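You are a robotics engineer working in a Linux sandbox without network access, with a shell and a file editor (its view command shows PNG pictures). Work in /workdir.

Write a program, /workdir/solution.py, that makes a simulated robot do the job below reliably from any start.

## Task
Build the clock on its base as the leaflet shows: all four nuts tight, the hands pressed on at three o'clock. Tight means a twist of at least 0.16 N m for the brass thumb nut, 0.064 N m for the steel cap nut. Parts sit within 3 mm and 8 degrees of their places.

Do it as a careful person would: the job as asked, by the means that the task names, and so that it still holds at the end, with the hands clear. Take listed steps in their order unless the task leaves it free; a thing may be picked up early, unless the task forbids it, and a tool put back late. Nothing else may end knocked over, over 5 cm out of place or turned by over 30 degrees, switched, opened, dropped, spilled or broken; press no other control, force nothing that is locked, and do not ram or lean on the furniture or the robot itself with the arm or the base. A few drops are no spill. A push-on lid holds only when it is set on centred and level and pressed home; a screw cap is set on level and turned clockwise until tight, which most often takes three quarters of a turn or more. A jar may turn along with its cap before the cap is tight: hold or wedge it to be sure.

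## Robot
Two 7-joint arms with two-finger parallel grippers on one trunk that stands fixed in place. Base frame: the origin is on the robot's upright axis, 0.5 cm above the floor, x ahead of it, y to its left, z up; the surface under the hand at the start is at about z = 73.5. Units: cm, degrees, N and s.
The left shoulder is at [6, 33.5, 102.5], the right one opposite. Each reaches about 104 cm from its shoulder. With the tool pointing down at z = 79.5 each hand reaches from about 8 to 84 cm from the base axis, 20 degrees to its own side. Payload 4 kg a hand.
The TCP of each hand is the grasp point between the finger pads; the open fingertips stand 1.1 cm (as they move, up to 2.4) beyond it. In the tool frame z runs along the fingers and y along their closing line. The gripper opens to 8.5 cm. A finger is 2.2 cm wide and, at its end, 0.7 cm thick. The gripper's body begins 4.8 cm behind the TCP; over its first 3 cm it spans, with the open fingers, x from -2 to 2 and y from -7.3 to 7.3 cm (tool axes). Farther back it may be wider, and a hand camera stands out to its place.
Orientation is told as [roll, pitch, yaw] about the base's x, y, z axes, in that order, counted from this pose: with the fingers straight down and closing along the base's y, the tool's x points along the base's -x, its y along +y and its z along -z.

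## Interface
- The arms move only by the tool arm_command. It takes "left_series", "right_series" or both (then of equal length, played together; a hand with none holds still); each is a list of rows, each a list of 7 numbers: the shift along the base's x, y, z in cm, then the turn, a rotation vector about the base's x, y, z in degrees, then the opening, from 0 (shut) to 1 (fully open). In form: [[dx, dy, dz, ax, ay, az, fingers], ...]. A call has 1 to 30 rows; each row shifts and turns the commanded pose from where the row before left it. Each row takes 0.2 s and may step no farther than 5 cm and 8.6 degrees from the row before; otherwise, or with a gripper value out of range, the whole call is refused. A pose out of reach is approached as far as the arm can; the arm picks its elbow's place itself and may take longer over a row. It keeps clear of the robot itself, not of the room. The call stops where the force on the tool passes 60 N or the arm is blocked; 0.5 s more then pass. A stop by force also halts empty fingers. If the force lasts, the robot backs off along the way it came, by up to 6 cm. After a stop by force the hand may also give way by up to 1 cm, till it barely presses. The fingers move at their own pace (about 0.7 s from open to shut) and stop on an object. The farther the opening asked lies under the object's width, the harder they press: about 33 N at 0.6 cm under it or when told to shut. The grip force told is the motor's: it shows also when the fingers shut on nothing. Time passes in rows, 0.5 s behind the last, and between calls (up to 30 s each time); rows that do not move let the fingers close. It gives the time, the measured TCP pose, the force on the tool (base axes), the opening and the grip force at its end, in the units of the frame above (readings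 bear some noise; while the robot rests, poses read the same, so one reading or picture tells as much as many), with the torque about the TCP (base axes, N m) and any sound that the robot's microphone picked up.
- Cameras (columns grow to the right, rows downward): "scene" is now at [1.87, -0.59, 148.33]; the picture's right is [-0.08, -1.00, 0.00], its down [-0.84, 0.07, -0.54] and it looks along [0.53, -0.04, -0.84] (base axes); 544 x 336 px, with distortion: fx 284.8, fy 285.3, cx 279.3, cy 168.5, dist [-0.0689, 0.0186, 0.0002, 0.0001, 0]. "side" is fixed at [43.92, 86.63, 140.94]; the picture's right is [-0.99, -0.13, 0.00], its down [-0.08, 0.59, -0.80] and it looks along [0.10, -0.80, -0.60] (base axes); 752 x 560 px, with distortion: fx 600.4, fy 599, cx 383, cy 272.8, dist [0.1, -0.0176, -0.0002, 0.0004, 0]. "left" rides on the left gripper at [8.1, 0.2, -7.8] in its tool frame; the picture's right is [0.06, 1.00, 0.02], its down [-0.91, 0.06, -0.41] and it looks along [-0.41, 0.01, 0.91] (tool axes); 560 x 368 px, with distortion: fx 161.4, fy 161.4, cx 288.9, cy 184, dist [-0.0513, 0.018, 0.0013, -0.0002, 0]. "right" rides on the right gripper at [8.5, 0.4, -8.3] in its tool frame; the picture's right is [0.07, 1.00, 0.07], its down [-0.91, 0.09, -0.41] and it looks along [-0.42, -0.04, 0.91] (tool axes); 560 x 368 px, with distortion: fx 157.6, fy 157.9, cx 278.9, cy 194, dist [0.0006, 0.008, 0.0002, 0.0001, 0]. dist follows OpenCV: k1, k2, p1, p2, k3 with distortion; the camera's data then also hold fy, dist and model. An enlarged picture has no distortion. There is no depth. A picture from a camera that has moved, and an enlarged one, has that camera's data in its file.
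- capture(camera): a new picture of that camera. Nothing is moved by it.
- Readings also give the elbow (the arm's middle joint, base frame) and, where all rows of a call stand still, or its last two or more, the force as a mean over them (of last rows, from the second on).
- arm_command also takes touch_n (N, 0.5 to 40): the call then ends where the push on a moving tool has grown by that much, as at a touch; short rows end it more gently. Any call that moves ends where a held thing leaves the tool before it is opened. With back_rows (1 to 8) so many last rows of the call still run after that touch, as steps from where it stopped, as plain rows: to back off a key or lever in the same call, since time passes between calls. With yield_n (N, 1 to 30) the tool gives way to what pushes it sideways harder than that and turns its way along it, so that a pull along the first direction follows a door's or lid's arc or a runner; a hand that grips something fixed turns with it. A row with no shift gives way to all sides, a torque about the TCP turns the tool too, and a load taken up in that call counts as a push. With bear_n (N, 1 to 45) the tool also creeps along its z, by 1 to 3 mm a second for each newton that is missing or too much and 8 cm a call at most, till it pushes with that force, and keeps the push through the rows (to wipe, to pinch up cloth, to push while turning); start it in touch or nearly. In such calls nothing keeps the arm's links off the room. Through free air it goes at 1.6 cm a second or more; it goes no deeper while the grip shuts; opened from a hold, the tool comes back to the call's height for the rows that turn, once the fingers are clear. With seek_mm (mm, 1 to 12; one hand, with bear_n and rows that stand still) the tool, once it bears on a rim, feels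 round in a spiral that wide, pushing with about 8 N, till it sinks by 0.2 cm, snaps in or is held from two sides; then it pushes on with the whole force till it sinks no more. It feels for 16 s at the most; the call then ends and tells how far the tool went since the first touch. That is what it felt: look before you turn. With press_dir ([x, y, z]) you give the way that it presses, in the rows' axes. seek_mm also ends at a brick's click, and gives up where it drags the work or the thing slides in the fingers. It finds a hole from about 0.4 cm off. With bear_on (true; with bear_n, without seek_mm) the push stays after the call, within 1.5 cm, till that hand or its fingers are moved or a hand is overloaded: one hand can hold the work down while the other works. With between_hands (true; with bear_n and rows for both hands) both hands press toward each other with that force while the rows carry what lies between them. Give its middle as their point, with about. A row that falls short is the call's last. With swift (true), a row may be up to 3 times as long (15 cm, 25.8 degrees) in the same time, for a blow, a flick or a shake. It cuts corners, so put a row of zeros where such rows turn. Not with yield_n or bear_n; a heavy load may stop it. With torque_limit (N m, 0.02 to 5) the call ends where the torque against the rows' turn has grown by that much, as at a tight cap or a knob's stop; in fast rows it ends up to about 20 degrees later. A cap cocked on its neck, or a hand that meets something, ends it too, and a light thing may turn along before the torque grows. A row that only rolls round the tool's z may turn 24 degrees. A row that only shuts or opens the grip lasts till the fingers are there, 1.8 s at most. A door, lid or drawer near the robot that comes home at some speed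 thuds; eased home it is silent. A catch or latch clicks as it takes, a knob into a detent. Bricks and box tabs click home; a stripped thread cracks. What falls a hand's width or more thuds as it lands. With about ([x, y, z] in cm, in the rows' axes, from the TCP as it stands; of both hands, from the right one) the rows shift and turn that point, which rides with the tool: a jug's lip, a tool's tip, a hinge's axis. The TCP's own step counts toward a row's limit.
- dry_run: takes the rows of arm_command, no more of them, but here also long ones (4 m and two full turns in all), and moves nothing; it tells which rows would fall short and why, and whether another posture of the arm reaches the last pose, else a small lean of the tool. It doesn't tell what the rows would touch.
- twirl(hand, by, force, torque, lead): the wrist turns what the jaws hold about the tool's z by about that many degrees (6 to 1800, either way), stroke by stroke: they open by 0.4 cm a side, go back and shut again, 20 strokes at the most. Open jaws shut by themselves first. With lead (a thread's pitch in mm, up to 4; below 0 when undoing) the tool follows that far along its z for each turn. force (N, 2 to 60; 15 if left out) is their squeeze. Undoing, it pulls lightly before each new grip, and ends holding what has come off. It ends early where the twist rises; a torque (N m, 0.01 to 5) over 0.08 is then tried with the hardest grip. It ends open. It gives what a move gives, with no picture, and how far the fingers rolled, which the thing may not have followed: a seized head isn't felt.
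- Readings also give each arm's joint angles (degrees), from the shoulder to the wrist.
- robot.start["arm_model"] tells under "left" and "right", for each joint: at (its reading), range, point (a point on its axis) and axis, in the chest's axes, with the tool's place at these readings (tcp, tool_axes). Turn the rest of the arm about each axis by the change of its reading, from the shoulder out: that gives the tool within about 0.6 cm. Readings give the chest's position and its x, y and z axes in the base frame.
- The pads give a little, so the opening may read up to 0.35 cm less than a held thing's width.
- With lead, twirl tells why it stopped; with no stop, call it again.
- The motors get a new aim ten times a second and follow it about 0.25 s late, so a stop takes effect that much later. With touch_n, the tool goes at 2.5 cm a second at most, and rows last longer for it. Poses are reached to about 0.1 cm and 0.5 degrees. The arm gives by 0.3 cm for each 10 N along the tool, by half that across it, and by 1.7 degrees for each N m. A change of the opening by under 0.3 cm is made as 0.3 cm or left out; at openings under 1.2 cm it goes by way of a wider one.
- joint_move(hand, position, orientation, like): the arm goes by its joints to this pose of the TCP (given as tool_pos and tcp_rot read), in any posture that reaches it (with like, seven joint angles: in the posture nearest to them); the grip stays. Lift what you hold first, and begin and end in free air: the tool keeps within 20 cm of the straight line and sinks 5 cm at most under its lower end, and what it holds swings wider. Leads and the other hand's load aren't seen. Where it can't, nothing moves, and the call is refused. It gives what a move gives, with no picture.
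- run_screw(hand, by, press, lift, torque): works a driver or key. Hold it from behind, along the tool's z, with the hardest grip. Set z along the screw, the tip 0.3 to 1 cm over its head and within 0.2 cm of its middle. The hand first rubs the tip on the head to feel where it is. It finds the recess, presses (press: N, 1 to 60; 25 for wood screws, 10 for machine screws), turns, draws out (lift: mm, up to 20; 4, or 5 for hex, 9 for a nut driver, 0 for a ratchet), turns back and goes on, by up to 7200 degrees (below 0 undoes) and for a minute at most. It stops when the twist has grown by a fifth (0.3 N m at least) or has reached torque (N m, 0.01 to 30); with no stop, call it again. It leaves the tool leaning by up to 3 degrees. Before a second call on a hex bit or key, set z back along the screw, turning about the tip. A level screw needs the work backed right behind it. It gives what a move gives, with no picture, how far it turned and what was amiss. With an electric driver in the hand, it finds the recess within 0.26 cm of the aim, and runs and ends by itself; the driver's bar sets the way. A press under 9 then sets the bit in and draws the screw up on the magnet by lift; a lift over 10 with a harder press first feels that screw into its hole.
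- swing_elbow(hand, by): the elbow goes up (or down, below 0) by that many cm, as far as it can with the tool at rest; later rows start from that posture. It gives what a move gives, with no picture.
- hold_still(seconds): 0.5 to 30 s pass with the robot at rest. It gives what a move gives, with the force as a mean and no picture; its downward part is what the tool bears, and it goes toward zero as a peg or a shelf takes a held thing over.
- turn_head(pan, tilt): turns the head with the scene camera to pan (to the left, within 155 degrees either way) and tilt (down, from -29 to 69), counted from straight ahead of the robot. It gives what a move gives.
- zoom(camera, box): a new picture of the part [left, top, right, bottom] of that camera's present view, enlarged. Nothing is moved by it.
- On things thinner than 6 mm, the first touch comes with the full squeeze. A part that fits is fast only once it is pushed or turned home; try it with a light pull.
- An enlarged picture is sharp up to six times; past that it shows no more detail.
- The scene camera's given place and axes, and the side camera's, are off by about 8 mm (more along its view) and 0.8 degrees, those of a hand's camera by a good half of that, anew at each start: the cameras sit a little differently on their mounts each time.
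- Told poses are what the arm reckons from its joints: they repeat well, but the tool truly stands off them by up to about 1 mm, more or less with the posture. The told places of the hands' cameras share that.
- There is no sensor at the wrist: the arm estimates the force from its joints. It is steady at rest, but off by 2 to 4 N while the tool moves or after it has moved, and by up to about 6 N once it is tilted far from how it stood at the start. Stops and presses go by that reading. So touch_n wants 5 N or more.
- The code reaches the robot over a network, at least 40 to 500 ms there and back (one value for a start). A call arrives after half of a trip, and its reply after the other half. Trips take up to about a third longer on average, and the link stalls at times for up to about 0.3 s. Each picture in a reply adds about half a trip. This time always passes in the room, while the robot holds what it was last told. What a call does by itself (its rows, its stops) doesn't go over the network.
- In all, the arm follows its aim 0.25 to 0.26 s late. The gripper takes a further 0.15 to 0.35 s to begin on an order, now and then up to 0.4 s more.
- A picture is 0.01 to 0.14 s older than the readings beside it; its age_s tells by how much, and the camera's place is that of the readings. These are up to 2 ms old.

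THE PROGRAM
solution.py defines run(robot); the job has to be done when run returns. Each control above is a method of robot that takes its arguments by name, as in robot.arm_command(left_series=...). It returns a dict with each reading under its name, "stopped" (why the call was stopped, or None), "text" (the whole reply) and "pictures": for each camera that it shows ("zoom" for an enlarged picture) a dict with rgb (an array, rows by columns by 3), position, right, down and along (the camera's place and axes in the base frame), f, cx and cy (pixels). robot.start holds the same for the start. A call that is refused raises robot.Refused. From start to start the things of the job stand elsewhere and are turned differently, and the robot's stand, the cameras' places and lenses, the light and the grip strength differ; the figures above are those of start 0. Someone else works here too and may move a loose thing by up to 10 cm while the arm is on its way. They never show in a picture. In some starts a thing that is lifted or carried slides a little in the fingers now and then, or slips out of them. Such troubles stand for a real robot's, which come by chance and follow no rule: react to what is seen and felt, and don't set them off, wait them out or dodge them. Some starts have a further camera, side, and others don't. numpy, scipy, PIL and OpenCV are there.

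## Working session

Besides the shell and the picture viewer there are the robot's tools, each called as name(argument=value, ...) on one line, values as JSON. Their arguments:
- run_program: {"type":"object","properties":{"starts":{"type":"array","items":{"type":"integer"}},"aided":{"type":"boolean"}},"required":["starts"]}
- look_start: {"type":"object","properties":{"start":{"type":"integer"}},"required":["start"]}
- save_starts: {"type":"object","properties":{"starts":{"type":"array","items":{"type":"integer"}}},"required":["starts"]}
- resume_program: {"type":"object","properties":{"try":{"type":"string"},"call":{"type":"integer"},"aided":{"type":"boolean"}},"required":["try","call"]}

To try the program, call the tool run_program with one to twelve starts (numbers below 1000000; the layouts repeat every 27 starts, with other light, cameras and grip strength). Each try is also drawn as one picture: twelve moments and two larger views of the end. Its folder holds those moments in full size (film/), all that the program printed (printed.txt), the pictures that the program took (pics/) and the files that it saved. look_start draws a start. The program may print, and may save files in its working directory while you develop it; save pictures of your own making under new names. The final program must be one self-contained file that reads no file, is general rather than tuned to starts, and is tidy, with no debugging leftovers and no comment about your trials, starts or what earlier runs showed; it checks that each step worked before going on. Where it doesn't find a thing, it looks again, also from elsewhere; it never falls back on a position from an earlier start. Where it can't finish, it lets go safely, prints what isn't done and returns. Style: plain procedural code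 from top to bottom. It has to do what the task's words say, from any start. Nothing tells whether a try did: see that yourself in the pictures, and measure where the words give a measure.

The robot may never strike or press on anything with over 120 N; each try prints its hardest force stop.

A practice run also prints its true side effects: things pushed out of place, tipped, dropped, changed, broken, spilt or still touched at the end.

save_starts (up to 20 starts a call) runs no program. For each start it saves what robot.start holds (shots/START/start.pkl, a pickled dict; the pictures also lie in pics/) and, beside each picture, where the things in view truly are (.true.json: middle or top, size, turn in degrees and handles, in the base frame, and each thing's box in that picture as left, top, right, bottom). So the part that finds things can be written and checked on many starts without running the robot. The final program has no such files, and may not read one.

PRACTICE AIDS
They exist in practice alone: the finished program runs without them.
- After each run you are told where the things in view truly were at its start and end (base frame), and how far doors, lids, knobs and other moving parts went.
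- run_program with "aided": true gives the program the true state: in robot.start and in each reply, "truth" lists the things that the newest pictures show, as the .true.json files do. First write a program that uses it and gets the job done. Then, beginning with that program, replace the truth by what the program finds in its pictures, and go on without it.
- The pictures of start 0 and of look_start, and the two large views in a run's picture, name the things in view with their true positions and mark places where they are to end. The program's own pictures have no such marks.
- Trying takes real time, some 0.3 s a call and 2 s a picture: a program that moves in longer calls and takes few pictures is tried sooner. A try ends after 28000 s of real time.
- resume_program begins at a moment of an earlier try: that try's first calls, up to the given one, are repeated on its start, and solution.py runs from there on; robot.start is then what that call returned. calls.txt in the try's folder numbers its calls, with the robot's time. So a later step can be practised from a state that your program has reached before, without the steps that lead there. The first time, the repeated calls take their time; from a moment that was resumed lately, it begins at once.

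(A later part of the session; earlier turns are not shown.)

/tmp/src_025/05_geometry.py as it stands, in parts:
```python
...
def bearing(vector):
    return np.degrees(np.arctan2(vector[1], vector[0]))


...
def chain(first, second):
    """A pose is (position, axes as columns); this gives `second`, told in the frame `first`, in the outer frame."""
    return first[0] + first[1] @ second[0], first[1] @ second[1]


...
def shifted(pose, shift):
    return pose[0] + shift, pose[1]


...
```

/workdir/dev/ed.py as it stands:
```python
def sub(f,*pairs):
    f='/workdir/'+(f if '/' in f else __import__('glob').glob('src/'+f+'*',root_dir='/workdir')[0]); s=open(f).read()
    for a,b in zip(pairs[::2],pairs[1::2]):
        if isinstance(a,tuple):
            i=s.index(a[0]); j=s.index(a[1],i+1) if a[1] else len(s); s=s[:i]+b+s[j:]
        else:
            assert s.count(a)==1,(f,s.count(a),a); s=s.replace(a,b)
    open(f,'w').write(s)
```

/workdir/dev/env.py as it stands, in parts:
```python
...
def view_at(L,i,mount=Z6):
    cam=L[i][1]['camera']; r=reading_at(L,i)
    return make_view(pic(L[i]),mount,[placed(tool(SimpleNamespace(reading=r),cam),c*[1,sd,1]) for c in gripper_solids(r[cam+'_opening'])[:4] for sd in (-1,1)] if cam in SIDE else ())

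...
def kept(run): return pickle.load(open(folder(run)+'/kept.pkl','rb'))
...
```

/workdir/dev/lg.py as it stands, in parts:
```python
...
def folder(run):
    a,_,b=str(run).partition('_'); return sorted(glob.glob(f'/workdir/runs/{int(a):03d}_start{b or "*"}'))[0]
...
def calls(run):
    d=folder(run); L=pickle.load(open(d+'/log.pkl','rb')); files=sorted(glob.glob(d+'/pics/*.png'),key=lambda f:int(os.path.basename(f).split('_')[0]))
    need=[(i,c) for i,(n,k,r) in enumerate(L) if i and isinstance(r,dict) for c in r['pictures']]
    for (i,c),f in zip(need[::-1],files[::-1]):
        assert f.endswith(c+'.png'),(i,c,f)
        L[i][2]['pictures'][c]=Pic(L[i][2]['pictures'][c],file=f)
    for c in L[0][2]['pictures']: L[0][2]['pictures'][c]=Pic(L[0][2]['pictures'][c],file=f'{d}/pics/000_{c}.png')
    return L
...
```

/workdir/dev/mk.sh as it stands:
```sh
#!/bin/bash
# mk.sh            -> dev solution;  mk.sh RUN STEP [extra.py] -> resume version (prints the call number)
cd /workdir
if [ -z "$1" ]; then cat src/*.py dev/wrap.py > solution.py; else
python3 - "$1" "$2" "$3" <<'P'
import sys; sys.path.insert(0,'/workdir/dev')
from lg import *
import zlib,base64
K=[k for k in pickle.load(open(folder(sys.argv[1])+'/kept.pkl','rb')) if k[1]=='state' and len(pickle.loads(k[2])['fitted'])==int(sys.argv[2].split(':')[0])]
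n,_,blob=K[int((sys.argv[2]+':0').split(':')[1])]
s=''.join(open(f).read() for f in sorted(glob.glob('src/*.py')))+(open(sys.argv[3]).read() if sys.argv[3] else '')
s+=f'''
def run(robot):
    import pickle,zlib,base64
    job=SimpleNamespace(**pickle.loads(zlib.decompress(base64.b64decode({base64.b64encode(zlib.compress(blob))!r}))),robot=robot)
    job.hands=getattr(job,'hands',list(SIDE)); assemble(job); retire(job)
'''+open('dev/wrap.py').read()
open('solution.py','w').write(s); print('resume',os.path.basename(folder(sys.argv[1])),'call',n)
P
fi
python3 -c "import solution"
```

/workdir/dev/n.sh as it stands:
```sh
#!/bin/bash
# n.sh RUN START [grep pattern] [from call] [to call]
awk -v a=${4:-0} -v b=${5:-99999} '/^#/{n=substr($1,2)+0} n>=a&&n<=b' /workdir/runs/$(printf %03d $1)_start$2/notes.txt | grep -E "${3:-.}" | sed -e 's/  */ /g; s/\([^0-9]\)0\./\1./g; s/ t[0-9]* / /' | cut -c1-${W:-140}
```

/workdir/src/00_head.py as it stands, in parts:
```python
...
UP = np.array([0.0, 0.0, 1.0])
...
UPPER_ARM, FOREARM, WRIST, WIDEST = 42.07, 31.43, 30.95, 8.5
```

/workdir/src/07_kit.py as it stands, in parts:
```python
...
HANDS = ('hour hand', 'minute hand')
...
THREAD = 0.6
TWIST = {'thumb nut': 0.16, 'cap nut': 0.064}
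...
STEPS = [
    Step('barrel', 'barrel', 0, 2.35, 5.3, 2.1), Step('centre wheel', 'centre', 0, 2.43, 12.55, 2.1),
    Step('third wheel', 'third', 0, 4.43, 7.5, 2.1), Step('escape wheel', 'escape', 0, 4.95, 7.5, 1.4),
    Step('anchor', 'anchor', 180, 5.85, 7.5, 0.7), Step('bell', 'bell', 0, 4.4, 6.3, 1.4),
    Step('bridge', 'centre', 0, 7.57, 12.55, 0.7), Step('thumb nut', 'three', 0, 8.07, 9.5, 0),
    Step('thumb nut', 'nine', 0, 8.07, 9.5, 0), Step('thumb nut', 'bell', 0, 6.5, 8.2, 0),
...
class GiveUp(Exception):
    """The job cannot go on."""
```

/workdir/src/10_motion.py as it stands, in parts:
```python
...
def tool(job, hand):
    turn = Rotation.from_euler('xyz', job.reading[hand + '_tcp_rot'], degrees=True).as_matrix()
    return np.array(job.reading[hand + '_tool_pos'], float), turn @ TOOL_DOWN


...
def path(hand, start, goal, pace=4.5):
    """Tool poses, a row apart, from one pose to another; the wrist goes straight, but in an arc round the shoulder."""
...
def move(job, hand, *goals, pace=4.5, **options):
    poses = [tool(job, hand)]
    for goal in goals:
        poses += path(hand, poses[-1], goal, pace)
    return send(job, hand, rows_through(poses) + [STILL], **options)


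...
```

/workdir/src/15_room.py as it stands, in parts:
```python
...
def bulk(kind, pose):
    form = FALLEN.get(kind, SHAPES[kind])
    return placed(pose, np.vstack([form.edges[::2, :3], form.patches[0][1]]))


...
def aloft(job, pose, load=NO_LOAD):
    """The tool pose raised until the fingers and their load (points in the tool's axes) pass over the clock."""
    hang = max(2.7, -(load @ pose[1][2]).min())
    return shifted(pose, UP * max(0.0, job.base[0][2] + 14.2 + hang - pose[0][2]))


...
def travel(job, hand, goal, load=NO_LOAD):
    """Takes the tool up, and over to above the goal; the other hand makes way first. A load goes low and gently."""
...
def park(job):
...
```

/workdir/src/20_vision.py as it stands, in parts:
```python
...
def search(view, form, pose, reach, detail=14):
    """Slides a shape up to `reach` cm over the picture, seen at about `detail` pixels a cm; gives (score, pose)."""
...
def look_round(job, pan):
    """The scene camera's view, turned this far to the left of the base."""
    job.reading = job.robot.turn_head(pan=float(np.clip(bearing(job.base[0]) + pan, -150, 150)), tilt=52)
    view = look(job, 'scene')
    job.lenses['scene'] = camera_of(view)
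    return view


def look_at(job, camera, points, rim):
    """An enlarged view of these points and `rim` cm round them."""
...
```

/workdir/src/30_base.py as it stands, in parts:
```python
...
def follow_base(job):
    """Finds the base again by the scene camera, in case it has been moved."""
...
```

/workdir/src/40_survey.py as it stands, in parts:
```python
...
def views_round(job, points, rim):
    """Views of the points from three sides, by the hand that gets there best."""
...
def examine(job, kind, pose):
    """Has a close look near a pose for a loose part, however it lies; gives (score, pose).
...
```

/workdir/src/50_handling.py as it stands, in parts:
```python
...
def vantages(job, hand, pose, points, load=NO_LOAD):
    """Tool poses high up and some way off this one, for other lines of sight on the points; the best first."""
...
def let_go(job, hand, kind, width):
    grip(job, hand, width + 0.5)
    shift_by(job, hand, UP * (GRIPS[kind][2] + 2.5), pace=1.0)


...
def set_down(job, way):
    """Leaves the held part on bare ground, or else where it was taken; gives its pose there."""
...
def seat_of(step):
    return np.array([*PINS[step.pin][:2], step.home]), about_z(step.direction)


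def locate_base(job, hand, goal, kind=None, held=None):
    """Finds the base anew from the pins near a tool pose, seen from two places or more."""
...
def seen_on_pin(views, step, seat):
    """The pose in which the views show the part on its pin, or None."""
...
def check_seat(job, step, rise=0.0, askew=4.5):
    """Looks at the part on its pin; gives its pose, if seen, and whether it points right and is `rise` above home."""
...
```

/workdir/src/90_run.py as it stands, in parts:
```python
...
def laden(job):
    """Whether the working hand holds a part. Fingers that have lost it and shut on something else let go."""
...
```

```bash
cd /workdir; cat dev/env.py; cat src/20_vision.py; python3 dev/odd.py 35; python3 dev/odd.py 36
```

```text
import sys,glob,time; sys.path.insert(0,'/workdir/dev')
from lg import *
for _f in sorted(glob.glob('/workdir/src/*.py')): exec(compile(open(_f).read(),_f,'exec'),globals())
np.set_printoptions(precision=3,suppress=True,linewidth=200)
Z6=np.zeros(6)
KIND={'spring barrel':'barrel','centre wheel':'centre wheel','copper third wheel':'third wheel','steel escape wheel':'escape wheel','black anchor':'anchor','clock bell':'bell','small hour wheel':'hour wheel','brass thumb nut':'thumb nut','short hour hand':'hour hand','long minute hand':'minute hand','steel cap nut':'cap nut','brass bridge':'bridge','dial ring':'dial','clock base':'base'}
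def tpose(t):
    k=KIND[t['name']]; yaw=t['yaw']+{'anchor':180,'minute hand':90}.get(k,0); off={'anchor':.43,'hour hand':2.13,'minute hand':3.2}.get(k,0)
    return np.r_[t['centre'][:2],t['foot_top_z'][0]]-about_z(yaw)[:,0]*off,about_z(yaw)
def crop(v,Es,P,half,size=200):
    c=project(v,P); sc=size/2/(half*pixels_per_cm(v,P)); M=np.array([[sc,0,size/2-sc*c[0]],[0,sc,size/2-sc*c[1]]])
    im=cv2.warpAffine((v.rgb*(.6+.4*v.clear[...,None])+(1-v.clear[...,None])*[0,0,60]).astype(np.uint8),M,(size,size),flags=cv2.INTER_CUBIC)
    for E in Es:
        for u in project(v,E[:,:3])*sc+M[:,2]:
            x,y=int(round(u[0])),int(round(u[1]))
            if 0<=x<size and 0<=y<size: im[y,x]=(255,0,255)
    return im
def draw(v,Es):
    im=(v.rgb*(.6+.4*v.clear[...,None])+(1-v.clear[...,None])*[0,0,60]).astype(np.uint8)
    for E in Es:
        for u in project(v,E[:,:3]):
            x,y=int(round(u[0])),int(round(u[1]))
            if 0<=x<im.shape[1] and 0<=y<im.shape[0]: im[y:y+2,x:x+1]=(255,0,255)
    return im
def reading_at(L,i):
    while not(isinstance(L[i][2],dict) and 'left_tool_pos' in L[i][2]): i-=1
    return L[i][2]
def view_at(L,i,mount=Z6):
    cam=L[i][1]['camera']; r=reading_at(L,i)
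    return make_view(pic(L[i]),mount,[placed(tool(SimpleNamespace(reading=r),cam),c*[1,sd,1]) for c in gripper_solids(r[cam+'_opening'])[:4] for sd in (-1,1)] if cam in SIDE else ())

def note(*a): print(*a)
def off_truth(*a): return ''
def kept(run): return pickle.load(open(folder(run)+'/kept.pkl','rb'))
def inspections(runs,kinds=None):
    for run in runs:
        L=calls(run)
        for n,tag,k in kept(run):
            if tag=='inspect' and (kinds is None or k[0] in kinds):
                idx=[i for i in range(n+1) if L[i][0] in('zoom','capture')][-2:]
                T=[tpose(t) for i in idx for t in L[i][2].get('truth',[]) if KIND.get(t['name'])==k[0]]
                yield SimpleNamespace(run=run,n=n,kind=k[0],pose=k[1],views=[view_at(L,i,k[2]) for i in idx],true=min(T,key=lambda t:norm(t[0]-k[1][0])) if T else None)

import json
def tidy_views(run,numbers,job,cam):
    d=folder(run); C=[l.split() for l in open(d+'/calls.txt') if l[0].isdigit()]
    files=sorted(glob.glob(d+'/pics/*.png'),key=lambda f:int(os.path.basename(f).split('_')[0]))
    M=dict(zip([int(c[0]) for c in C if c[3] in('zoom','capture')][::-1],files[::-1]))
    return [make_view({**json.load(open(M[n][:-3]+'json')),'rgb':np.array(Image.open(M[n]).convert('RGB'))},job.mounts[cam],(),job.reds[cam]) for n in numbers]
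# ---------------------------------------------------------------- pictures

def make_view(picture, mount, screens=(), red=1.0):
    """A picture with its camera's data; `screens` are sets of corners of solids that hide what is behind them."""
    u, _, vt = np.linalg.svd(np.column_stack([picture['right'], picture['down'], picture['along']]))
    rgb = np.uint8(np.minimum(picture['rgb'] * [red, 1, 1], 255).round())
    view = mounted(SimpleNamespace(
        rgb=rgb, told=(np.array(picture['position'], float), u @ vt), dist=picture.get('dist'),
        focal=np.array([picture['f'], picture.get('fy', picture['f'])]), full_red=255 * min(red, 1),
        middle=np.array([picture['cx'], picture['cy']]), size=np.array(picture['rgb'].shape[1::-1]), layers={}), mount)
    view.clear = np.ones(view.rgb.shape[:2], np.float32)
    for corners in screens:
        cv2.fillConvexPoly(view.clear, cv2.convexHull(project(view, corners).round().astype(np.int32)), 0)
    view.gx, view.gy = gradients(view.rgb, view.clear, 1.0)
    return view


def gradients(rgb, clear, blur):
    soft = cv2.GaussianBlur(np.sqrt(rgb.astype(np.float32) + 4), (0, 0), blur)
    return [cv2.Sobel(soft, cv2.CV_32F, *order) * clear[..., None] / 8 for order in ((1, 0), (0, 1))]


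def mounted(view, mount):
    """The view with its camera shifted and turned, in the camera's own axes, from where it is told to be."""
    origin, axes = chain(view.told, (mount[:3], rodrigues(mount[3:])))
    return SimpleNamespace(**{**vars(view), 'origin': origin, 'axes': axes})


def camera_of(view):
    """A view's camera data without its pixels."""
    return SimpleNamespace(**{name: value for name, value in vars(view).items()
                              if name not in ('rgb', 'clear', 'gx', 'gy', 'layers')})


@lru_cache
def fold(k1, k2):
    """The squared radius, outside the picture, beyond which the formula for a lens's distortion turns back."""
    return max(np.linspace(0, 8, 81), key=lambda r2: np.sqrt(r2) * (1 + r2 * (k1 + r2 * k2)))


def project(view, points):
    local = (np.asarray(points, float) - view.origin) @ view.axes
    xy = local[..., :2] / np.maximum(local[..., 2:], 0.5)
    if view.dist is not None:
        k1, k2, p1, p2, k3 = view.dist
        r2 = np.minimum((xy * xy).sum(-1, keepdims=True), fold(k1, k2))
        xy = xy * (1 + r2 * (k1 + r2 * (k2 + r2 * k3)) + 2 * (xy @ [[p2], [p1]])) + r2 * [p2, p1]
    return xy * view.focal + view.middle


def sight(view, pixels):
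    """Unit rays through pixels."""
    xy = (np.asarray(pixels, float) - view.middle) / view.focal
    if view.dist is not None:
        xy = cv2.undistortPointsIter(xy.reshape(-1, 1, 2), LEVEL, np.array(view.dist, float), None, None,
                                     (cv2.TERM_CRITERIA_COUNT, 30, 0)).reshape(xy.shape)
    rays = np.concatenate([xy, np.ones_like(xy[..., :1])], -1) @ view.axes.T
    return rays / norm(rays, axis=-1, keepdims=True)


def at_height(view, pixels, z):
    rays = sight(view, pixels)
    return view.origin + rays * (z - view.origin[2]) / np.minimum(rays[..., 2:], -0.05)


def pixels_per_cm(view, point):
    return view.focal[0] / max(1.0, (point - view.origin) @ view.axes[:, 2])


def sample(image, pixels):
    pixels = np.asarray(pixels, np.float32)
    values = cv2.remap(image, pixels.reshape(-1, pixels.shape[-2], 2), None, cv2.INTER_LINEAR)
    return values.reshape(pixels.shape[:-1] + image.shape[2:])


def outline(view, form, pose):
    """The edges of a shape that the camera can see, as points with their tangents."""
    eye = (view.origin - pose[0]) @ pose[1]
    edges = form.edges
    if len(form.drums):
        x, y, radius, low, high = form.drums.T
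        toward = np.arctan2(eye[1] - y, eye[0] - x)
        half = np.arccos(radius / np.maximum(np.hypot(eye[0] - x, eye[1] - y), radius))
        sides = [np.column_stack([x + radius * np.cos(a), y + radius * np.sin(a), low + (high - low) * k,
                                  0 * x, 0 * x, 1 + 0 * x])[half > 1.2]
                 for a in (toward - half, toward + half) for k in (0.2, 0.4, 0.6, 0.8)]
        edges = np.vstack([edges] + sides)
        start, ray = edges[:, None, :3], (eye - edges[:, :3])[:, None]
        offset = start[..., :2] - form.drums[:, :2]
        ends = np.sort([(z - start[..., 2]) / ray[..., 2] for z in (low + 0.01, high - 0.01)], axis=0)
        nearest = -(offset * ray[..., :2]).sum(-1) / ((ray[..., :2] ** 2).sum(-1) + 1e-9)
        nearest = np.clip(nearest, np.maximum(ends[0], 0), ends[1])
        hidden = (ends[1] > 0) & (norm(offset + nearest[..., None] * ray[..., :2], axis=-1) < radius - 0.01)
        edges = edges[~hidden.any(1)]
    return np.hstack([placed(pose, edges[:, :3]), edges[:, 3:] @ pose[1].T])


def edge_pixels(view, edges):
    """Where edge points fall in the picture, and their normals there."""
    pixels = project(view, edges[:, :3])
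    along = project(view, edges[:, :3] + 0.01 * edges[:, 3:]) - pixels
    return pixels, along[:, ::-1] * [1, -1] / (norm(along, axis=1, keepdims=True) + 1e-12)


def across(gx, gy, nx, ny):
    """By how much the colour changes faster across an edge than along it."""
    return np.maximum(norm(gx * nx + gy * ny, axis=-1) - norm(gx * ny - gy * nx, axis=-1), 0)


def ramp(value, low, high):
    return np.clip((value - low) / (high - low), 0, 1)


def layers_of(view, shrink):
    """Edge strength in eight directions, then how well each pixel suits each colour name."""
    if shrink not in view.layers:
        rgb, clear = [cv2.resize(image, None, fx=1 / shrink, fy=1 / shrink, interpolation=cv2.INTER_AREA)
                      for image in (view.rgb, view.clear)]
        clear = cv2.erode(clear, np.ones((3, 3)))
        gx, gy = gradients(rgb, clear, 0.7)
        strength = np.array([across(gx, gy, float(np.cos(a)), float(np.sin(a))) for a in np.arange(8) * np.pi / 8])
        r, g, b = np.log(cv2.GaussianBlur(rgb.astype(np.float32), (0, 0), 0.6) + 6).transpose(2, 0, 1)
        light = np.maximum(r, g) - np.percentile(g[clear >= clear.max()], 60)
        yellow = ramp(g - b - 0.8 * (r - g), 0.12, 0.3)
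        brass = yellow * np.maximum(ramp(r - g, 0.02, 0.1), r > np.log(view.full_red))
        copper = (1 - 0.7 * yellow) * ramp(r - g, 0.22, 0.34)
        steel = ramp(abs(r - b), 0.45, 0.25) * ramp(light, -1.0, -0.6)
        black = ramp(light, -0.35, -0.8)
        hole = ramp(cv2.morphologyEx(light, cv2.MORPH_BLACKHAT, np.ones((17, 17))), 0.15, 0.5)
        pale = ramp(abs(r - b), 0.6, 0.4) * ramp(r - np.percentile(r, 30), 0.25, 0.5)
        colours = np.array([brass, copper, steel, black, hole, pale, 1 - brass, 1 - black, 1 - pale]) * clear
        view.layers[shrink] = np.pad(np.concatenate([strength / (strength + 0.3), colours]),
                                     ((0, 0), (MARGIN, MARGIN), (MARGIN, MARGIN))).astype(np.float32)
    return view.layers[shrink]


MARGIN = 90


def search(view, form, pose, reach, detail=14):
    """Slides a shape up to `reach` cm over the picture, seen at about `detail` pixels a cm; gives (score, pose)."""
    edges = outline(view, form, pose)
    middle = edges[:, :3].mean(0)
    scale = pixels_per_cm(view, middle)
    shrink = max(1, round(scale / detail))
    layers = layers_of(view, shrink)
    half = int(min(reach * scale / shrink + 1, MARGIN / 2 - 1))
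    windows = np.lib.stride_tricks.sliding_window_view(layers, (2 * half + 1,) * 2, axis=(1, 2))

    def mean_of(layer, pixels):
        corner = np.round((pixels + 0.5) / shrink - 0.5).astype(int) + MARGIN - half
        column, row = np.clip(corner, 0, np.array(windows.shape[2:0:-1]) - 1).T
        return windows[layer, row, column].mean(0)

    pixels, normals = edge_pixels(view, edges)
    score = mean_of(np.round(np.arctan2(normals[:, 1], normals[:, 0]) * 8 / np.pi).astype(int) % 8, pixels)
    for colour, points in form.patches:
        score *= 0.2 + 0.8 * mean_of(colour, project(view, placed(pose, points)))
    row, column = np.unravel_index(score.argmax(), score.shape)
    found = at_height(view, project(view, middle) + shrink * np.array([column - half, row - half]), middle[2])
    return float(score[row, column]), (pose[0] + found - middle, pose[1])


def scan(view, form, cells, reach):
    """Searches for a shape round each cell where its main colour shows; gives the best (score, pose) for each."""
    colour, points = form.patches[0]
    size = int(2 * reach * max((pixels_per_cm(view, cell) for cell in cells), default=0)) + 1
    near = cv2.dilate(layers_of(view, 1)[colour], np.ones((size, size)))
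    results = {}
    for stance in form.stances if len(cells) else ():
        likely = sample(near, project(view, cells[:, None] + placed(stance, points)) + MARGIN).mean(1) > 0.6
        for k in np.flatnonzero(likely):
            results.setdefault(k, []).append(search(view, form, shifted(stance, cells[k]), reach))
    return [best_of(tries) for tries in results.values()]


def snap(view, edges, spread):
    """The nearest clear edge in the picture for each edge point: its pixel, normal and weight."""
    pixels, normals = edge_pixels(view, edges)
    steps = np.arange(-int(6 * spread + 2), int(6 * spread + 2) + 1) * 0.5
    probes = pixels[:, None] + steps[:, None] * normals[:, None]
    s = across(sample(view.gx, probes), sample(view.gy, probes), normals[:, None, :1], normals[:, None, 1:])
    mid = s[:, 1:-1]
    weight = (mid >= s[:, :-2]) * (mid > s[:, 2:]) * mid / (mid + 0.15) * np.exp(-0.5 * (steps[1:-1] / spread) ** 2)
    rows, best = np.arange(len(s)), weight.argmax(1)
    a, b, c = s[rows, best], s[rows, best + 1], s[rows, best + 2]
    shift = steps[best + 1] + 0.25 * np.clip((c - a) / np.maximum(2 * b - a - c, 1e-6), -1, 1)
    return pixels + shift[:, None] * normals, normals, weight[rows, best]


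def agreement(view, form, pose):
    """How well the visible part of a shape's outline lies on edges of the picture, from 0 to 1."""
    edges = outline(view, form, pose)
    seen = sample(view.clear, project(view, edges[:, :3]))
    return float((snap(view, edges, 1.5)[2] * seen).sum() / max(seen.sum(), 0.4 * len(seen)))


def nudged(pose, change, pivot):
    """The pose shifted by change[:3] and turned by change[3:] about a point of its own."""
    axes = rodrigues(change[3:]) @ pose[1]
    return pose[0] + change[:3] + (pose[1] - axes) @ pivot, axes


def refine(views, form, pose, doubt, spreads=(4, 3, 2, 1.5, 1.2)):
    """Fits a shape's pose to the edges in the views; `doubt` is how far each shift and turn may be off."""
    pivot = form.edges[:, :3].mean(0)
    change, prior = np.zeros(6), np.diag(1 / np.square(doubt))
    for spread in spreads:
        now = nudged(pose, change, pivot)
        slopes, misses, weights = [], [], []
        for view in views:
            edges = outline(view, form, now)
            local = placed(inverse(now), edges[:, :3])
            found, normals, weight = snap(view, edges, spread)
            off = np.array([((project(view, placed(nudged(pose, change + d, pivot), local)) - found) * normals).sum(1)
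                            for d in 1e-4 * np.eye(7, 6, -1)])
            slopes.append((off[1:] - off[0]).T / 1e-4)
            misses.append(off[0])
            weights.append(weight)
        slope, miss, weight, step = np.vstack(slopes), np.concatenate(misses), np.concatenate(weights), np.zeros(6)
        for _ in range(4):
            w = weight / (1 + ((miss + slope @ step) / (0.6 * spread)) ** 2)
            step = np.linalg.solve(slope.T @ (slope * w[:, None]) + prior, -slope.T @ (w * miss) - prior @ change)
        change = change + step
    pose = nudged(pose, change, pivot)
    return np.mean([agreement(view, form, pose) for view in views]), pose


def best_of(results):
    return max(results, key=lambda result: result[0], default=(0.0, None))


def ranked(results, least=0.0):
    return sorted((result for result in results if result[0] >= least), key=lambda result: -result[0])


def crossing(views, points):
    """Where the views' lines of sight to their points pass nearest one another, and how far they miss that place."""
    sideways = [LEVEL - np.outer(ray, ray) / (ray @ ray) for ray in (p - view.origin for view, p in zip(views, points))]
    place = np.linalg.solve(sum(sideways) + 1e-3 * LEVEL, sum(map(np.dot, sideways, points)) + 1e-3 * points[0])
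    return place, max(norm(matrix @ (place - p)) for matrix, p in zip(sideways, points))


def recognise(views, form, poses, reach):
    """Of poses that may each be off by up to `reach`, fits the likeliest to all views; gives the best (score, pose)."""
    tries = []
    for pose in poses:
        scores, found = zip(*(search(view, form, pose, reach) for view in views))
        middle = pose[1] @ form.edges[:, :3].mean(0)
        place, miss = crossing(views, [p + middle for p, _ in found])
        tries.append((np.mean(scores) / (1 + (miss / 0.5) ** 2), (place - middle, pose[1])))
    fits = [refine(views, form, pose, [0.2, 0.2, 0.3, 0.1, 0.1, 0.1], (8, 6, 4, 3, 2, 1.5, 1.2))
            for _, pose in ranked(tries)[:16]]
    return best_of((score * ramp(np.mean([search(view, form, pose, 0)[0] for view in views]), -0.4, 0.6), pose)
                   for score, pose in fits)


def lens(job, camera, pose=None):
    """A camera's whole view from where it stands now, or with the tool at a pose, to aim by."""
    view = job.lenses[camera]
    if camera in SIDE:
        view.told = chain(pose or tool(job, camera), job.brackets[camera])
    return mounted(view, job.mounts[camera])


def in_frame(view, points):
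    pixels = project(view, points)
    return ((pixels > 4) & (pixels < view.size - 4)).all(1)


def screened(job, view, point):
    """Whether the leaflet stands between the camera and a point."""
    return cdist(np.linspace(view.origin, point, 12), job.leaflet).min(initial=9) < 2.5


def own_screens(job, camera):
    """Corners of solids that cover the parts of the robot in a camera's view: its hand's fingers, or both arms."""
    if camera in SIDE:
        solids = gripper_solids(job.reading[camera + '_opening'])[:4]
        return [placed(tool(job, camera), corners * [1, side, 1]) for corners in solids for side in (-1, 1)]
    cube, solids = np.array(list(product((-5.5, 5.5), repeat=3))), []
    for hand in SIDE:
        p, axes = tool(job, hand)
        joints = [SHOULDER[hand] - 25 * UP, SHOULDER[hand], job.reading[hand + '_elbow'], p - WRIST * axes[:, 2], p]
        solids += [np.vstack([a + cube, b + cube]) for a, b in zip(joints, joints[1:])]
    return solids


def look(job, camera, box=None):
    if box is None:
        picture = job.robot.capture(camera=camera)['pictures'][camera]
    else:
        picture = job.robot.zoom(camera=camera, box=[int(round(x)) for x in box])['pictures']['zoom']
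    return make_view(picture, job.mounts[camera], own_screens(job, camera), job.reds[camera])


def look_round(job, pan):
    """The scene camera's view, turned this far to the left of the base."""
    job.reading = job.robot.turn_head(pan=float(np.clip(bearing(job.base[0]) + pan, -150, 150)), tilt=52)
    view = look(job, 'scene')
    job.lenses['scene'] = camera_of(view)
    return view


def look_at(job, camera, points, rim):
    """An enlarged view of these points and `rim` cm round them."""
    wide = lens(job, camera)
    pixels, margin = project(wide, points), rim * pixels_per_cm(wide, points.mean(0))
    low, high = np.clip([pixels.min(0) - margin, pixels.max(0) + margin], 0, wide.size)
    size = wide.size * max(((high - low) / wide.size).max(), 1 / 6)
    corner = np.clip((low + high - size) / 2, 0, wide.size - size)
    return look(job, camera, [*corner, *(corner + size)] if size[0] < 0.85 * wide.size[0] else None)


def close_ups(job, camera, points, rim, detail=np.inf):
    """Views, enlarged up to `detail` pixels a cm, that between them show the points; each with its points' indices."""
    wide = lens(job, camera)
    pixels = project(wide, points)
    todo = np.flatnonzero(in_frame(wide, points))
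    while len(todo):
        first = todo[pixels[todo, 0].argmin()]
        scale = pixels_per_cm(wide, points[first])
        span = np.maximum(wide.size * max(1 / 6, scale / detail) - 2 * rim * scale, 1)
        corners = [pixels[first] - span * [0.01, part] for part in np.linspace(0.01, 0.99, 7)]
        group = max((todo[((pixels[todo] >= c) & (pixels[todo] <= c + span)).all(1)] for c in corners), key=len)
        yield look_at(job, camera, points[group], rim), group
        todo = np.setdiff1d(todo, group)


295  | barrel barrel #147 SLIP LOST x.62 again | bridge centre #458 ROCK
320  | anchor anchor #296 gate1 | cap nut centre #953 seek gate1 seek gate2
321  | barrel barrel #133 LOST x.5 again | third wheel third #266 gate1 | thumb nut nine #668 PUSH | minute hand centre #983 gate1
322  | dial centre #785 SLIP LOST x.88 again
324  | thumb nut three #484 gate1
325  | escape wheel escape #246 LOST x.57 again | anchor anchor #318 RELAY x.57 again | thumb nut three #674 TIGHT False True | cap nut centre #1267 PUSH
326  | third wheel third #194 LOST x.74 again | cap nut centre #1094 seek gate1 PUSH
327  | thumb nut bell #689 SLIP LOST x.68 again
328  | escape wheel escape #267 SLIP LOST x.64 again | dial centre #913 ROCK ROCK ROCK ROCK
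329  | dial centre #987 LOST x.86 again | hour hand centre #1096 PUSH | cap nut centre #1179 seek gate1
330  | thumb nut nine #511 SLIP LOST x.75 x.82 again
331  | escape wheel escape #229 SLIP LOST x.61 again | anchor anchor #286 RELAY x.64 again | minute hand centre #979 RELAY x.73 again | cap nut centre #1083 seek gate1
332 
333  | third wheel third #209 SLIP LOST x.51 RELAY x.73 again gate1 | cap nut centre #1014 seek gate1
334  | minute hand centre #931 seek gate1
335  | centre wheel centre #171 SLIP LOST x.58 again | escape wheel escape #283 LOST x.68 again | anchor anchor #343 RELAY x.65 again SLIP LOST x.64 again | bridge centre #484 SLIP LOST x.88 again | minute hand centre #1157 PUSH
336  | escape wheel escape #241 SLIP LOST x.18 x.19 x.2 x.1 x.4 RELAY x.69 again | minute hand centre #983 RELAY x.65 again
337  | cap nut centre #1101 PUSH
338  | third wheel third #212 LOST x.38 x.11 x.09 x.13 x.1 again SLIP LOST x.39 x.11 x.09 x.1 x.09 again | thumb nut three #646 PUSH | dial centre #944 RELAY x.88 again
339  | anchor anchor #302 seek gate1
340 
341  | escape wheel escape #233 LOST x.66 again | bridge centre #383 SLIP LOST x.87 x.87 RELAY x.85 RELAY x.82 RELAY x.88 RELAY x.87 again | dial centre #1000 LOST x.85 again SLIP LOST x.11 x.11 x.73 again | hour hand centre #1148 SLIP LOST x.7 again gate1 | minute hand centre #1261 gate1 look2 again
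342  | anchor anchor #278 RELAY x.66 again | dial centre #898 LOST x.84 again
343  | hour hand centre #914 gate1 | minute hand centre #937 RELAY x.74 again | cap nut centre #1042 seek gate1
```

```bash
cd /workdir && cat > dev/t_absent.py <<'E'
# does seen_on_pin see a part that is not there yet? uses the previous step's check views
import sys; sys.path.insert(0,'/workdir/dev')
from env import *
import env,re
from multiprocessing import Pool
def one(run):
    L=calls(run); K=[(n,pickle.loads(b)) for n,t,b in kept(run) if t=='state']; out=[]
    N=[int(re.match(r'#(\d+)',l).group(1)) for l in open(folder(run)+'/notes.txt') if ' seated ' in l]
    for prev,nxt in ((0,1),(1,2),(2,3),(6,7),(6,10),(11,12),(12,13),(13,14)):
        n,st=[k for k in K if len(k[1]['fitted'])==prev+1][0]
        m=max(x for x in N if x<=n)
        idx=[i for i in range(m+1) if L[i][0] in('zoom','capture')][-2:]
        views=[view_at(L,i,st['mounts'][L[i][1]['camera']]) for i in idx]
        step=STEPS[nxt]; seat=chain(st['base'],seat_of(step)); got=[]
        env.note=lambda *a: got.append(a[3])
        pose=seen_on_pin(views,step,seat); rise=THREAD + 0.1 if step.kind in TWIST else 0.3 * (step.kind in HANDS)
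        ok=bool(pose and -0.45 < pose[0][2] - seat[0][2] < rise + 0.27 and abs(bearing(pose[1][:, 0] @ seat[1])) < 4.5)
        out.append('%s %.2f%s'%(step.kind[:6],got[0],'!!' if ok else ''))
    return run+' '+' | '.join(out)
runs=['%s_%s'%re.search(r'(\d+)_start(\d+)',d).groups() for d in sorted(glob.glob('/workdir/runs/03[56]_*'))]
with Pool(6) as p: print('\n'.join(p.map(one,runs)))
E
nproc; time OMP_NUM_THREADS=1 python3 dev/t_absent.py; grep -h " seated " runs/03[56]_*/notes.txt | sed -E 's/^#[0-9]+ t[0-9]+ seated ([a-z ]+) [0-9] ([0-9.]+).*/\1:\2/' | sort | awk -F: '{c[$1]++; if (c[$1]<=5) s[$1]=s[$1]" "$2} END{for(k in s) print k, c[k], s[k]}'
```

```text
2
035_295 centre 0.17 | third  0.17 | escape 0.18 | thumb  0.23 | hour w 0.27 | hour h 0.29 | minute 0.25 | cap nu 0.23
035_320 centre 0.13 | third  0.15 | escape 0.16 | thumb  0.35!! | hour w 0.25 | hour h 0.35 | minute 0.26 | cap nu 0.26
035_321 centre 0.13 | third  0.16 | escape 0.17 | thumb  0.32!! | hour w 0.33 | hour h 0.38 | minute 0.34 | cap nu 0.23
035_322 centre 0.14 | third  0.15 | escape 0.19 | thumb  0.33!! | hour w 0.34 | hour h 0.29 | minute 0.24 | cap nu 0.21
035_324 centre 0.09 | third  0.17 | escape 0.13 | thumb  0.24 | hour w 0.34 | hour h 0.32 | minute 0.24 | cap nu 0.37!!
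035_325 centre 0.15 | third  0.18 | escape 0.12 | thumb  0.15 | hour w 0.31 | hour h 0.37 | minute 0.29 | cap nu 0.27
035_326 centre 0.11 | third  0.18 | escape 0.17 | thumb  0.25 | hour w 0.36 | hour h 0.31 | minute 0.35 | cap nu 0.27
035_327 centre 0.18 | third  0.19 | escape 0.15 | thumb  0.06 | hour w 0.31 | hour h 0.32 | minute 0.29 | cap nu 0.20
035_328 centre 0.16 | third  0.18 | escape 0.20 | thumb  0.17 | hour w 0.29 | hour h 0.30 | minute 0.24 | cap nu 0.22
035_329 centre 0.20 | third  0.24 | escape 0.14 | thumb  0.25 | hour w 0.33!! | hour h 0.30 | minute 0.26 | cap nu 0.23
035_330 centre 0.15 | third  0.21 | escape 0.20 | thumb  0.38!! | hour w 0.35 | hour h 0.33 | minute 0.27 | cap nu 0.31!!
035_331 centre 0.13 | third  0.16 | escape 0.15 | thumb  0.35!! | hour w 0.26 | hour h 0.28 | minute 0.24 | cap nu 0.21
036_332 centre 0.09 | third  0.18 | escape 0.14 | thumb  0.27 | hour w 0.33 | hour h 0.28 | minute 0.27 | cap nu 0.29
036_333 centre 0.14 | third  0.16 | escape 0.13 | thumb  0.36!! | hour w 0.36 | hour h 0.22 | minute 0.28 | cap nu 0.22
036_334 centre 0.21 | third  0.23 | escape 0.20 | thumb  0.41 | hour w 0.31 | hour h 0.31 | minute 0.29 | cap nu 0.16
036_335 centre 0.18 | third  0.19 | escape 0.14 | thumb  0.23 | hour w 0.33 | hour h 0.31 | minute 0.31 | cap nu 0.27
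036_336 centre 0.14 | third  0.21 | escape 0.18 | thumb  0.19 | hour w 0.31 | hour h 0.32 | minute 0.31 | cap nu 0.20
036_337 centre 0.16 | third  0.19 | escape 0.13 | thumb  0.10 | hour w 0.27 | hour h 0.32 | minute 0.31 | cap nu 0.21
036_338 centre 0.13 | third  0.16 | escape 0.18 | thumb  0.18 | hour w 0.26 | hour h 0.28 | minute 0.27 | cap nu 0.18
036_339 centre 0.13 | third  0.18 | escape 0.18 | thumb  0.33!! | hour w 0.37 | hour h 0.34 | minute 0.26 | cap nu 0.31!!
036_340 centre 0.10 | third  0.19 | escape 0.12 | thumb  0.35!! | hour w 0.36 | hour h 0.36 | minute 0.31 | cap nu 0.20
036_341 centre 0.14 | third  0.18 | escape 0.10 | thumb  0.42 | hour w 0.29 | hour h 0.33 | minute 0.31 | cap nu 0.27
036_342 centre 0.13 | third  0.17 | escape 0.09 | thumb  0.13 | hour w 0.32 | hour h 0.33 | minute 0.24 | cap nu 0.26
036_343 centre 0.15 | third  0.15 | escape 0.17 | thumb  0.31!! | hour w 0.32 | hour h 0.31 | minute 0.33 | cap nu 0.22
hour hand 48  0.55 0.55 0.56 0.57 0.58
dial 24  0.73 0.73 0.73 0.74 0.74
bell 24  0.53 0.57 0.58 0.6 0.6
barrel 24  0.51 0.52 0.52 0.53 0.54
anchor 24  0.47 0.61 0.63 0.63 0.63
hour wheel 24  0.41 0.44 0.46 0.47 0.47
centre wheel 24  0.51 0.53 0.54 0.54 0.56
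cap nut 48  0.52 0.53 0.54 0.54 0.55
thumb nut 145  0.53 0.54 0.54 0.54 0.55
third wheel 24  0.56 0.56 0.57 0.58 0.58
minute hand 50  0.43 0.57 0.65 0.66 0.66
bridge 24  0.57 0.63 0.65 0.67 0.67
escape wheel 24  0.57 0.57 0.6 0.61 0.63
real	0m43.233s
user	1m18.814s
sys	0m3.570s
```

```bash
cd /workdir && grep -H " seated " runs/02[5-9]_*/notes.txt runs/03*_*/notes.txt | sed -E 's/^runs.0([0-9]+)_start([0-9]+).*#([0-9]+) t[0-9]+ seated ([a-z ]+) ([0-9]) ([0-9.]+).*/\4 \5:\6:\1_\2#\3/' | sort | awk -F: '{c[$1]++; if (c[$1]<=7) s[$1]=s[$1]" "$2 ($2<0.46?"("$3")":"")} END{for(k in s) print k, "n="c[k], s[k]}' | sort; cat src/70_anchor.py
```

```text
anchor 2 n=85  0.2(33_288#315) 0.2(34_290#435) 0.47 0.61 0.63 0.63 0.63
anchor 5 n=2  0.19(34_290#444) 0.63
barrel 2 n=88  0.49 0.49 0.49 0.51 0.51 0.51 0.51
bell 2 n=80  0.51 0.53 0.55 0.57 0.57 0.57 0.57
bridge 2 n=80  0.57 0.61 0.62 0.63 0.63 0.63 0.63
cap nut 2 n=143  0.47 0.47 0.52 0.52 0.53 0.54 0.54
centre wheel 2 n=87  0.44(31_227#189) 0.51 0.51 0.53 0.53 0.54 0.54
dial 2 n=76  0.71 0.71 0.72 0.73 0.73 0.73 0.73
escape wheel 2 n=84  0.51 0.54 0.54 0.56 0.57 0.57 0.58
hour hand 2 n=147  0.52 0.52 0.55 0.55 0.56 0.56 0.57
hour hand 5 n=1  0.6
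hour wheel 2 n=76  0.41(35_328#866) 0.42(32_218#912) 0.43(25_23#769) 0.43(30_214#856) 0.43(31_224#840) 0.43(33_280#802) 0.44(31_226#854)
minute hand 2 n=149  0.48 0.48 0.54 0.57 0.61 0.62 0.62
minute hand 5 n=4  0.43(36_341#1275) 0.55 0.61 0.7
third wheel 2 n=85  0.53 0.54 0.55 0.56 0.56 0.56 0.56
thumb nut 2 n=471  0.33(31_221#972) 0.46 0.52 0.53 0.54 0.54 0.54
# ---------------------------------------------------------------- the anchor

def anchor_turn(job, seat):
    """By how many degrees the anchor is askew, as its arms on either side of the bridge show."""
    form = SHAPES['anchor arms']
    view = view_from_above(job, placed(seat, [-3, 0, 0]), bulk('anchor arms', seat), 1)
    _, pose = best_of(search(view, form, turned(seat, turn), 0.4, 30) for turn in range(-14, 15, 2))
    _, pose = refine([view], form, pose, [0.1, 0.1, 0.1, 1e-4, 1e-4, 0.05])
    note('ANCHOR', _, bearing(pose[1][:, 0] @ seat[1]), off_truth(job, 'anchor', pose))
    return bearing(pose[1][:, 0] @ seat[1])


def push_anchor(job, seat):
    """Squares the anchor by pushing on the backs of both its arms, with the fingers astride the bridge."""
    around, ways = obstacles(job), []
    for hand, side, tilt, roll in product(job.hands, (1, -1), range(-36, 37, 12), (0, 6, -6)):
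        axes = seat[1] @ tool_axes(90 - 90 * side, tilt, roll)
        pose = placed(seat, [-0.55, 0, -0.1 - abs(roll) / 30]) - axes @ [1.1 * side, 0, fingertip(3.8)], axes
        cost = reach_cost(job, hand, pose, NO_LOAD) + crowding(room(around, pose, 3.8))
        ways.append((cost + abs(tilt) / 12 + abs(roll) / 4, hand, pose))
    cost, hand, pose = cheapest(ways)
    note('PUSH', cost, hand, tool_angles(hand, *pose))
    if cost < np.inf:
        job.opening[hand] = 3.8
        travel(job, hand, pose)
        if lower(job, hand, pose[0][2]) < 0.15:
            shift_by(job, hand, 0.8 * seat[1][:, 0], 0.15, touch_n=10)
            note('pushed', placed(inverse(seat), tool(job, hand)[0]) - placed(inverse(seat), pose[0]), job.reading[hand + '_force'])
            shift_by(job, hand, -0.6 * seat[1][:, 0], 0.15)
        shift_by(job, hand, 5 * UP)


def keep_anchor_straight(job):
    """The anchor turns freely, and work on the clock can jolt it round; tells whether it is straight."""
    seat = chain(job.base, dict(job.fitted)['anchor'])
    for _ in range(2):
        if abs(anchor_turn(job, seat)) < 4.5:
            return True
        push_anchor(job, seat)
    return abs(anchor_turn(job, seat)) < 8
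```

```bash
cd /workdir && W=160 dev/n.sh 31 221 . 955 1000 | head -30; python3 dev/lg.py 31_221 965-972 3 0.6
```

```text
#955 twist .03
#956 settle 0 .02 -.0
#957 stroke 15 15 2.27 [1.1, 3.8, -1.7] 36.7
#958 twist .17
#960 settle 1 .03 -.0
#961 stroke 8 7 2.27 [-.7, 3.5, -1.8] 36.9
#962 twist .05
#963 settle 0 .05 -.0
#964 stroke 38 36 2.2 [2.6, 3.6, -.6] 37.2
#965 twist .36
#972 seated thumb nut 2 .33 [-.13 .08 -.05] -.0 true off [ .14 -.16 -.02] tilt 0
#972 TIGHT True True
#978 ANCHOR .8 4.0 off [-.06 -.09 -.03] .1 tilt 2
#978 state 9
#978 == thumb nut bell RELAY left 4.79 [23.85 -9.87 .02] [-107.98 64. ] 2.2 3.6
#981 spot thumb nut .39 off [-.6 -.23 1.53] tilt 90
#985 inspect thumb nut .62 off [-.54 -.24 1.55] tilt 90 lean 89.87
#988 take thumb nut [ .03 .04 -.01] 2.13 False
#994 set down [-107.98 64. -. ] [-.02 -.03 -.03] lean 15.8 2.13
```

View /tmp/a.png

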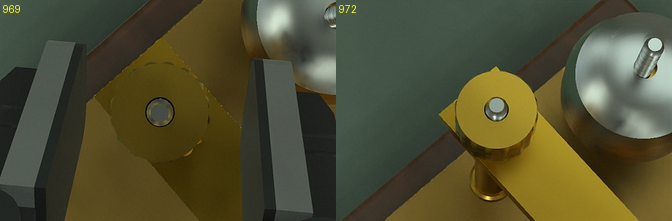

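```bash
cd /workdir/dev && python3 - <<'E'
from ed import sub
sub('50',
"""    \"\"\"Brings the held part to the pose in which it meets the tip of its pin, and onto the pin.\"\"\"
    hand = way.hand
""",
"""    \"\"\"Brings the held part to the pose in which it meets the tip of its pin, and onto the pin.

    The cap nut sinks only a little before it meets its thread, and feeling round for more would drag the base.\"\"\"
    hand, kind = way.hand, way.part.kind
""",
"{'bridge': 11.8, 'dial': 6.6}.get(way.part.kind, 0)", "{'bridge': 11.8, 'dial': 6.6}.get(kind, 0)",
"if depth > (0.12 if 'two sides' in felt else 0.3):", "if depth > (0.12 if 'two sides' in felt or attempt and kind == 'cap nut' else 0.3):",
"    return pose if score > 0.3 and norm((pose[0] - seat[0])[:2]) < 0.5 else None",
"    return pose if score > (0.44 if step.kind in TWIST else 0.36) and norm((pose[0] - seat[0])[:2]) < 0.5 else None",
("    hand, seat = job.at_work, chain(job.base, seat_of(step))\n    points = bulk(step.kind, shifted(seat, 0.3 * UP))", "        pose = seen_on_pin(views, step, seat)"),
"""    hand, over = job.at_work, tool(job, job.at_work)
    points = bulk(step.kind, shifted(chain(job.base, seat_of(step)), 0.3 * UP))
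    views = [look_at(job, hand, points, 1)]
    move(job, hand, aloft(job, over))
    job.opening[hand] = WIDEST
    travel(job, hand, vantages(job, hand, over, points)[0])
    views.append(look_at(job, hand, points, 1))
    for second_look in (False, True):
        if second_look:
            locate_base(job, hand, over)
            views += views_round(job, points, 1.5)
        seat = chain(job.base, seat_of(step))
""")
sub('60',
"    rise, home = THREAD, False\n", "    rise, tight, home = THREAD, False, False\n",
"""    if not home:
        raise GiveUp(f'the {step.kind} does not run down its thread')
    job.faults.append(f'a {step.kind} is as tight as the fingers can make it, but its twist reads too low')""",
"""    if not (tight or home):
        raise GiveUp(f'the {step.kind} does not run down its thread')
    job.faults.append(f'a {step.kind} is turned as far as the fingers can turn it, but may not be tight')""")
sub('90',
("    if arrived:\n", "    if pose is None:"),
"""    if not arrived and laden(job):
        score, pose = examine(job, step.kind, set_down(job, way))
        pose = pose if score > 0.33 else None
    elif arrived or way.put and norm((job.lost_at - way.put[0])[:2]) < 3:
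        let_go(job, way.hand, step.kind, way.width)
        pose, sits = check_seat(job, step, THREAD + 0.1 if step.kind in TWIST else 0.3 * (step.kind in HANDS))
""")
E
cd /workdir && sed -n '/^def check_seat/,/^def press_home/p' src/50_handling.py && sed -n '/^def bring/,/^def laden/p' src/90_run.py && dev/mk.sh
```

```text
def check_seat(job, step, rise=0.0, askew=4.5):
    """Looks at the part on its pin; gives its pose, if seen, and whether it points right and is `rise` above home."""
    hand, over = job.at_work, tool(job, job.at_work)
    points = bulk(step.kind, shifted(chain(job.base, seat_of(step)), 0.3 * UP))
    views = [look_at(job, hand, points, 1)]
    move(job, hand, aloft(job, over))
    job.opening[hand] = WIDEST
    travel(job, hand, vantages(job, hand, over, points)[0])
    views.append(look_at(job, hand, points, 1))
    for second_look in (False, True):
        if second_look:
            locate_base(job, hand, over)
            views += views_round(job, points, 1.5)
        seat = chain(job.base, seat_of(step))
        pose = seen_on_pin(views, step, seat)
        if pose and -0.45 < pose[0][2] - seat[0][2] < rise + 0.27 and abs(bearing(pose[1][:, 0] @ seat[1])) < askew:
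            return pose, True
    return pose, False


def press_home(job, step, way):
def bring(job, step):
    """One attempt to fetch a part and leave it on its pin; tells whether it sits there as it should."""
    job.way = way = choose(job, step)
    note('==', step.kind, step.pin, 'direct' if way.put else 'RELAY', way.hand, way.cost, tool_angles(way.hand, *way.take), tool_angles(way.hand, *(way.put or way.rest))[:2], way.width, way.opening)
    job.heard = ''
    arrived = inspect(job, way) and take(job, way) and way.put and set_on(job, step, way)
    job.loose, job.lost_at = [part for part in job.loose if part is not way.part], tool(job, way.hand)[0]
    pose, sits = None, False
    if not arrived and laden(job):
        score, pose = examine(job, step.kind, set_down(job, way))
        pose = pose if score > 0.33 else None
    elif arrived or way.put and norm((job.lost_at - way.put[0])[:2]) < 3:
        let_go(job, way.hand, step.kind, way.width)
        pose, sits = check_seat(job, step, THREAD + 0.1 if step.kind in TWIST else 0.3 * (step.kind in HANDS))
    if pose is None:
        note('LOST', step.kind)
        search_for(job, step.kind)
    elif not sits:
        enter(job, step.kind, pose)
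    return sits


def laden(job):
```

```bash
cd /workdir/dev && python3 - <<'E'
from ed import sub
sub('90',
"""        pose = pose if score > 0.33 else None
""",
"""        pose = pose if score > 0.33 else None
        if way.put:
            park(job)
            look_round(job, 0)
            follow_base(job)
""")
E
cd /workdir; dev/mk.sh
```

```text
(no output)
```

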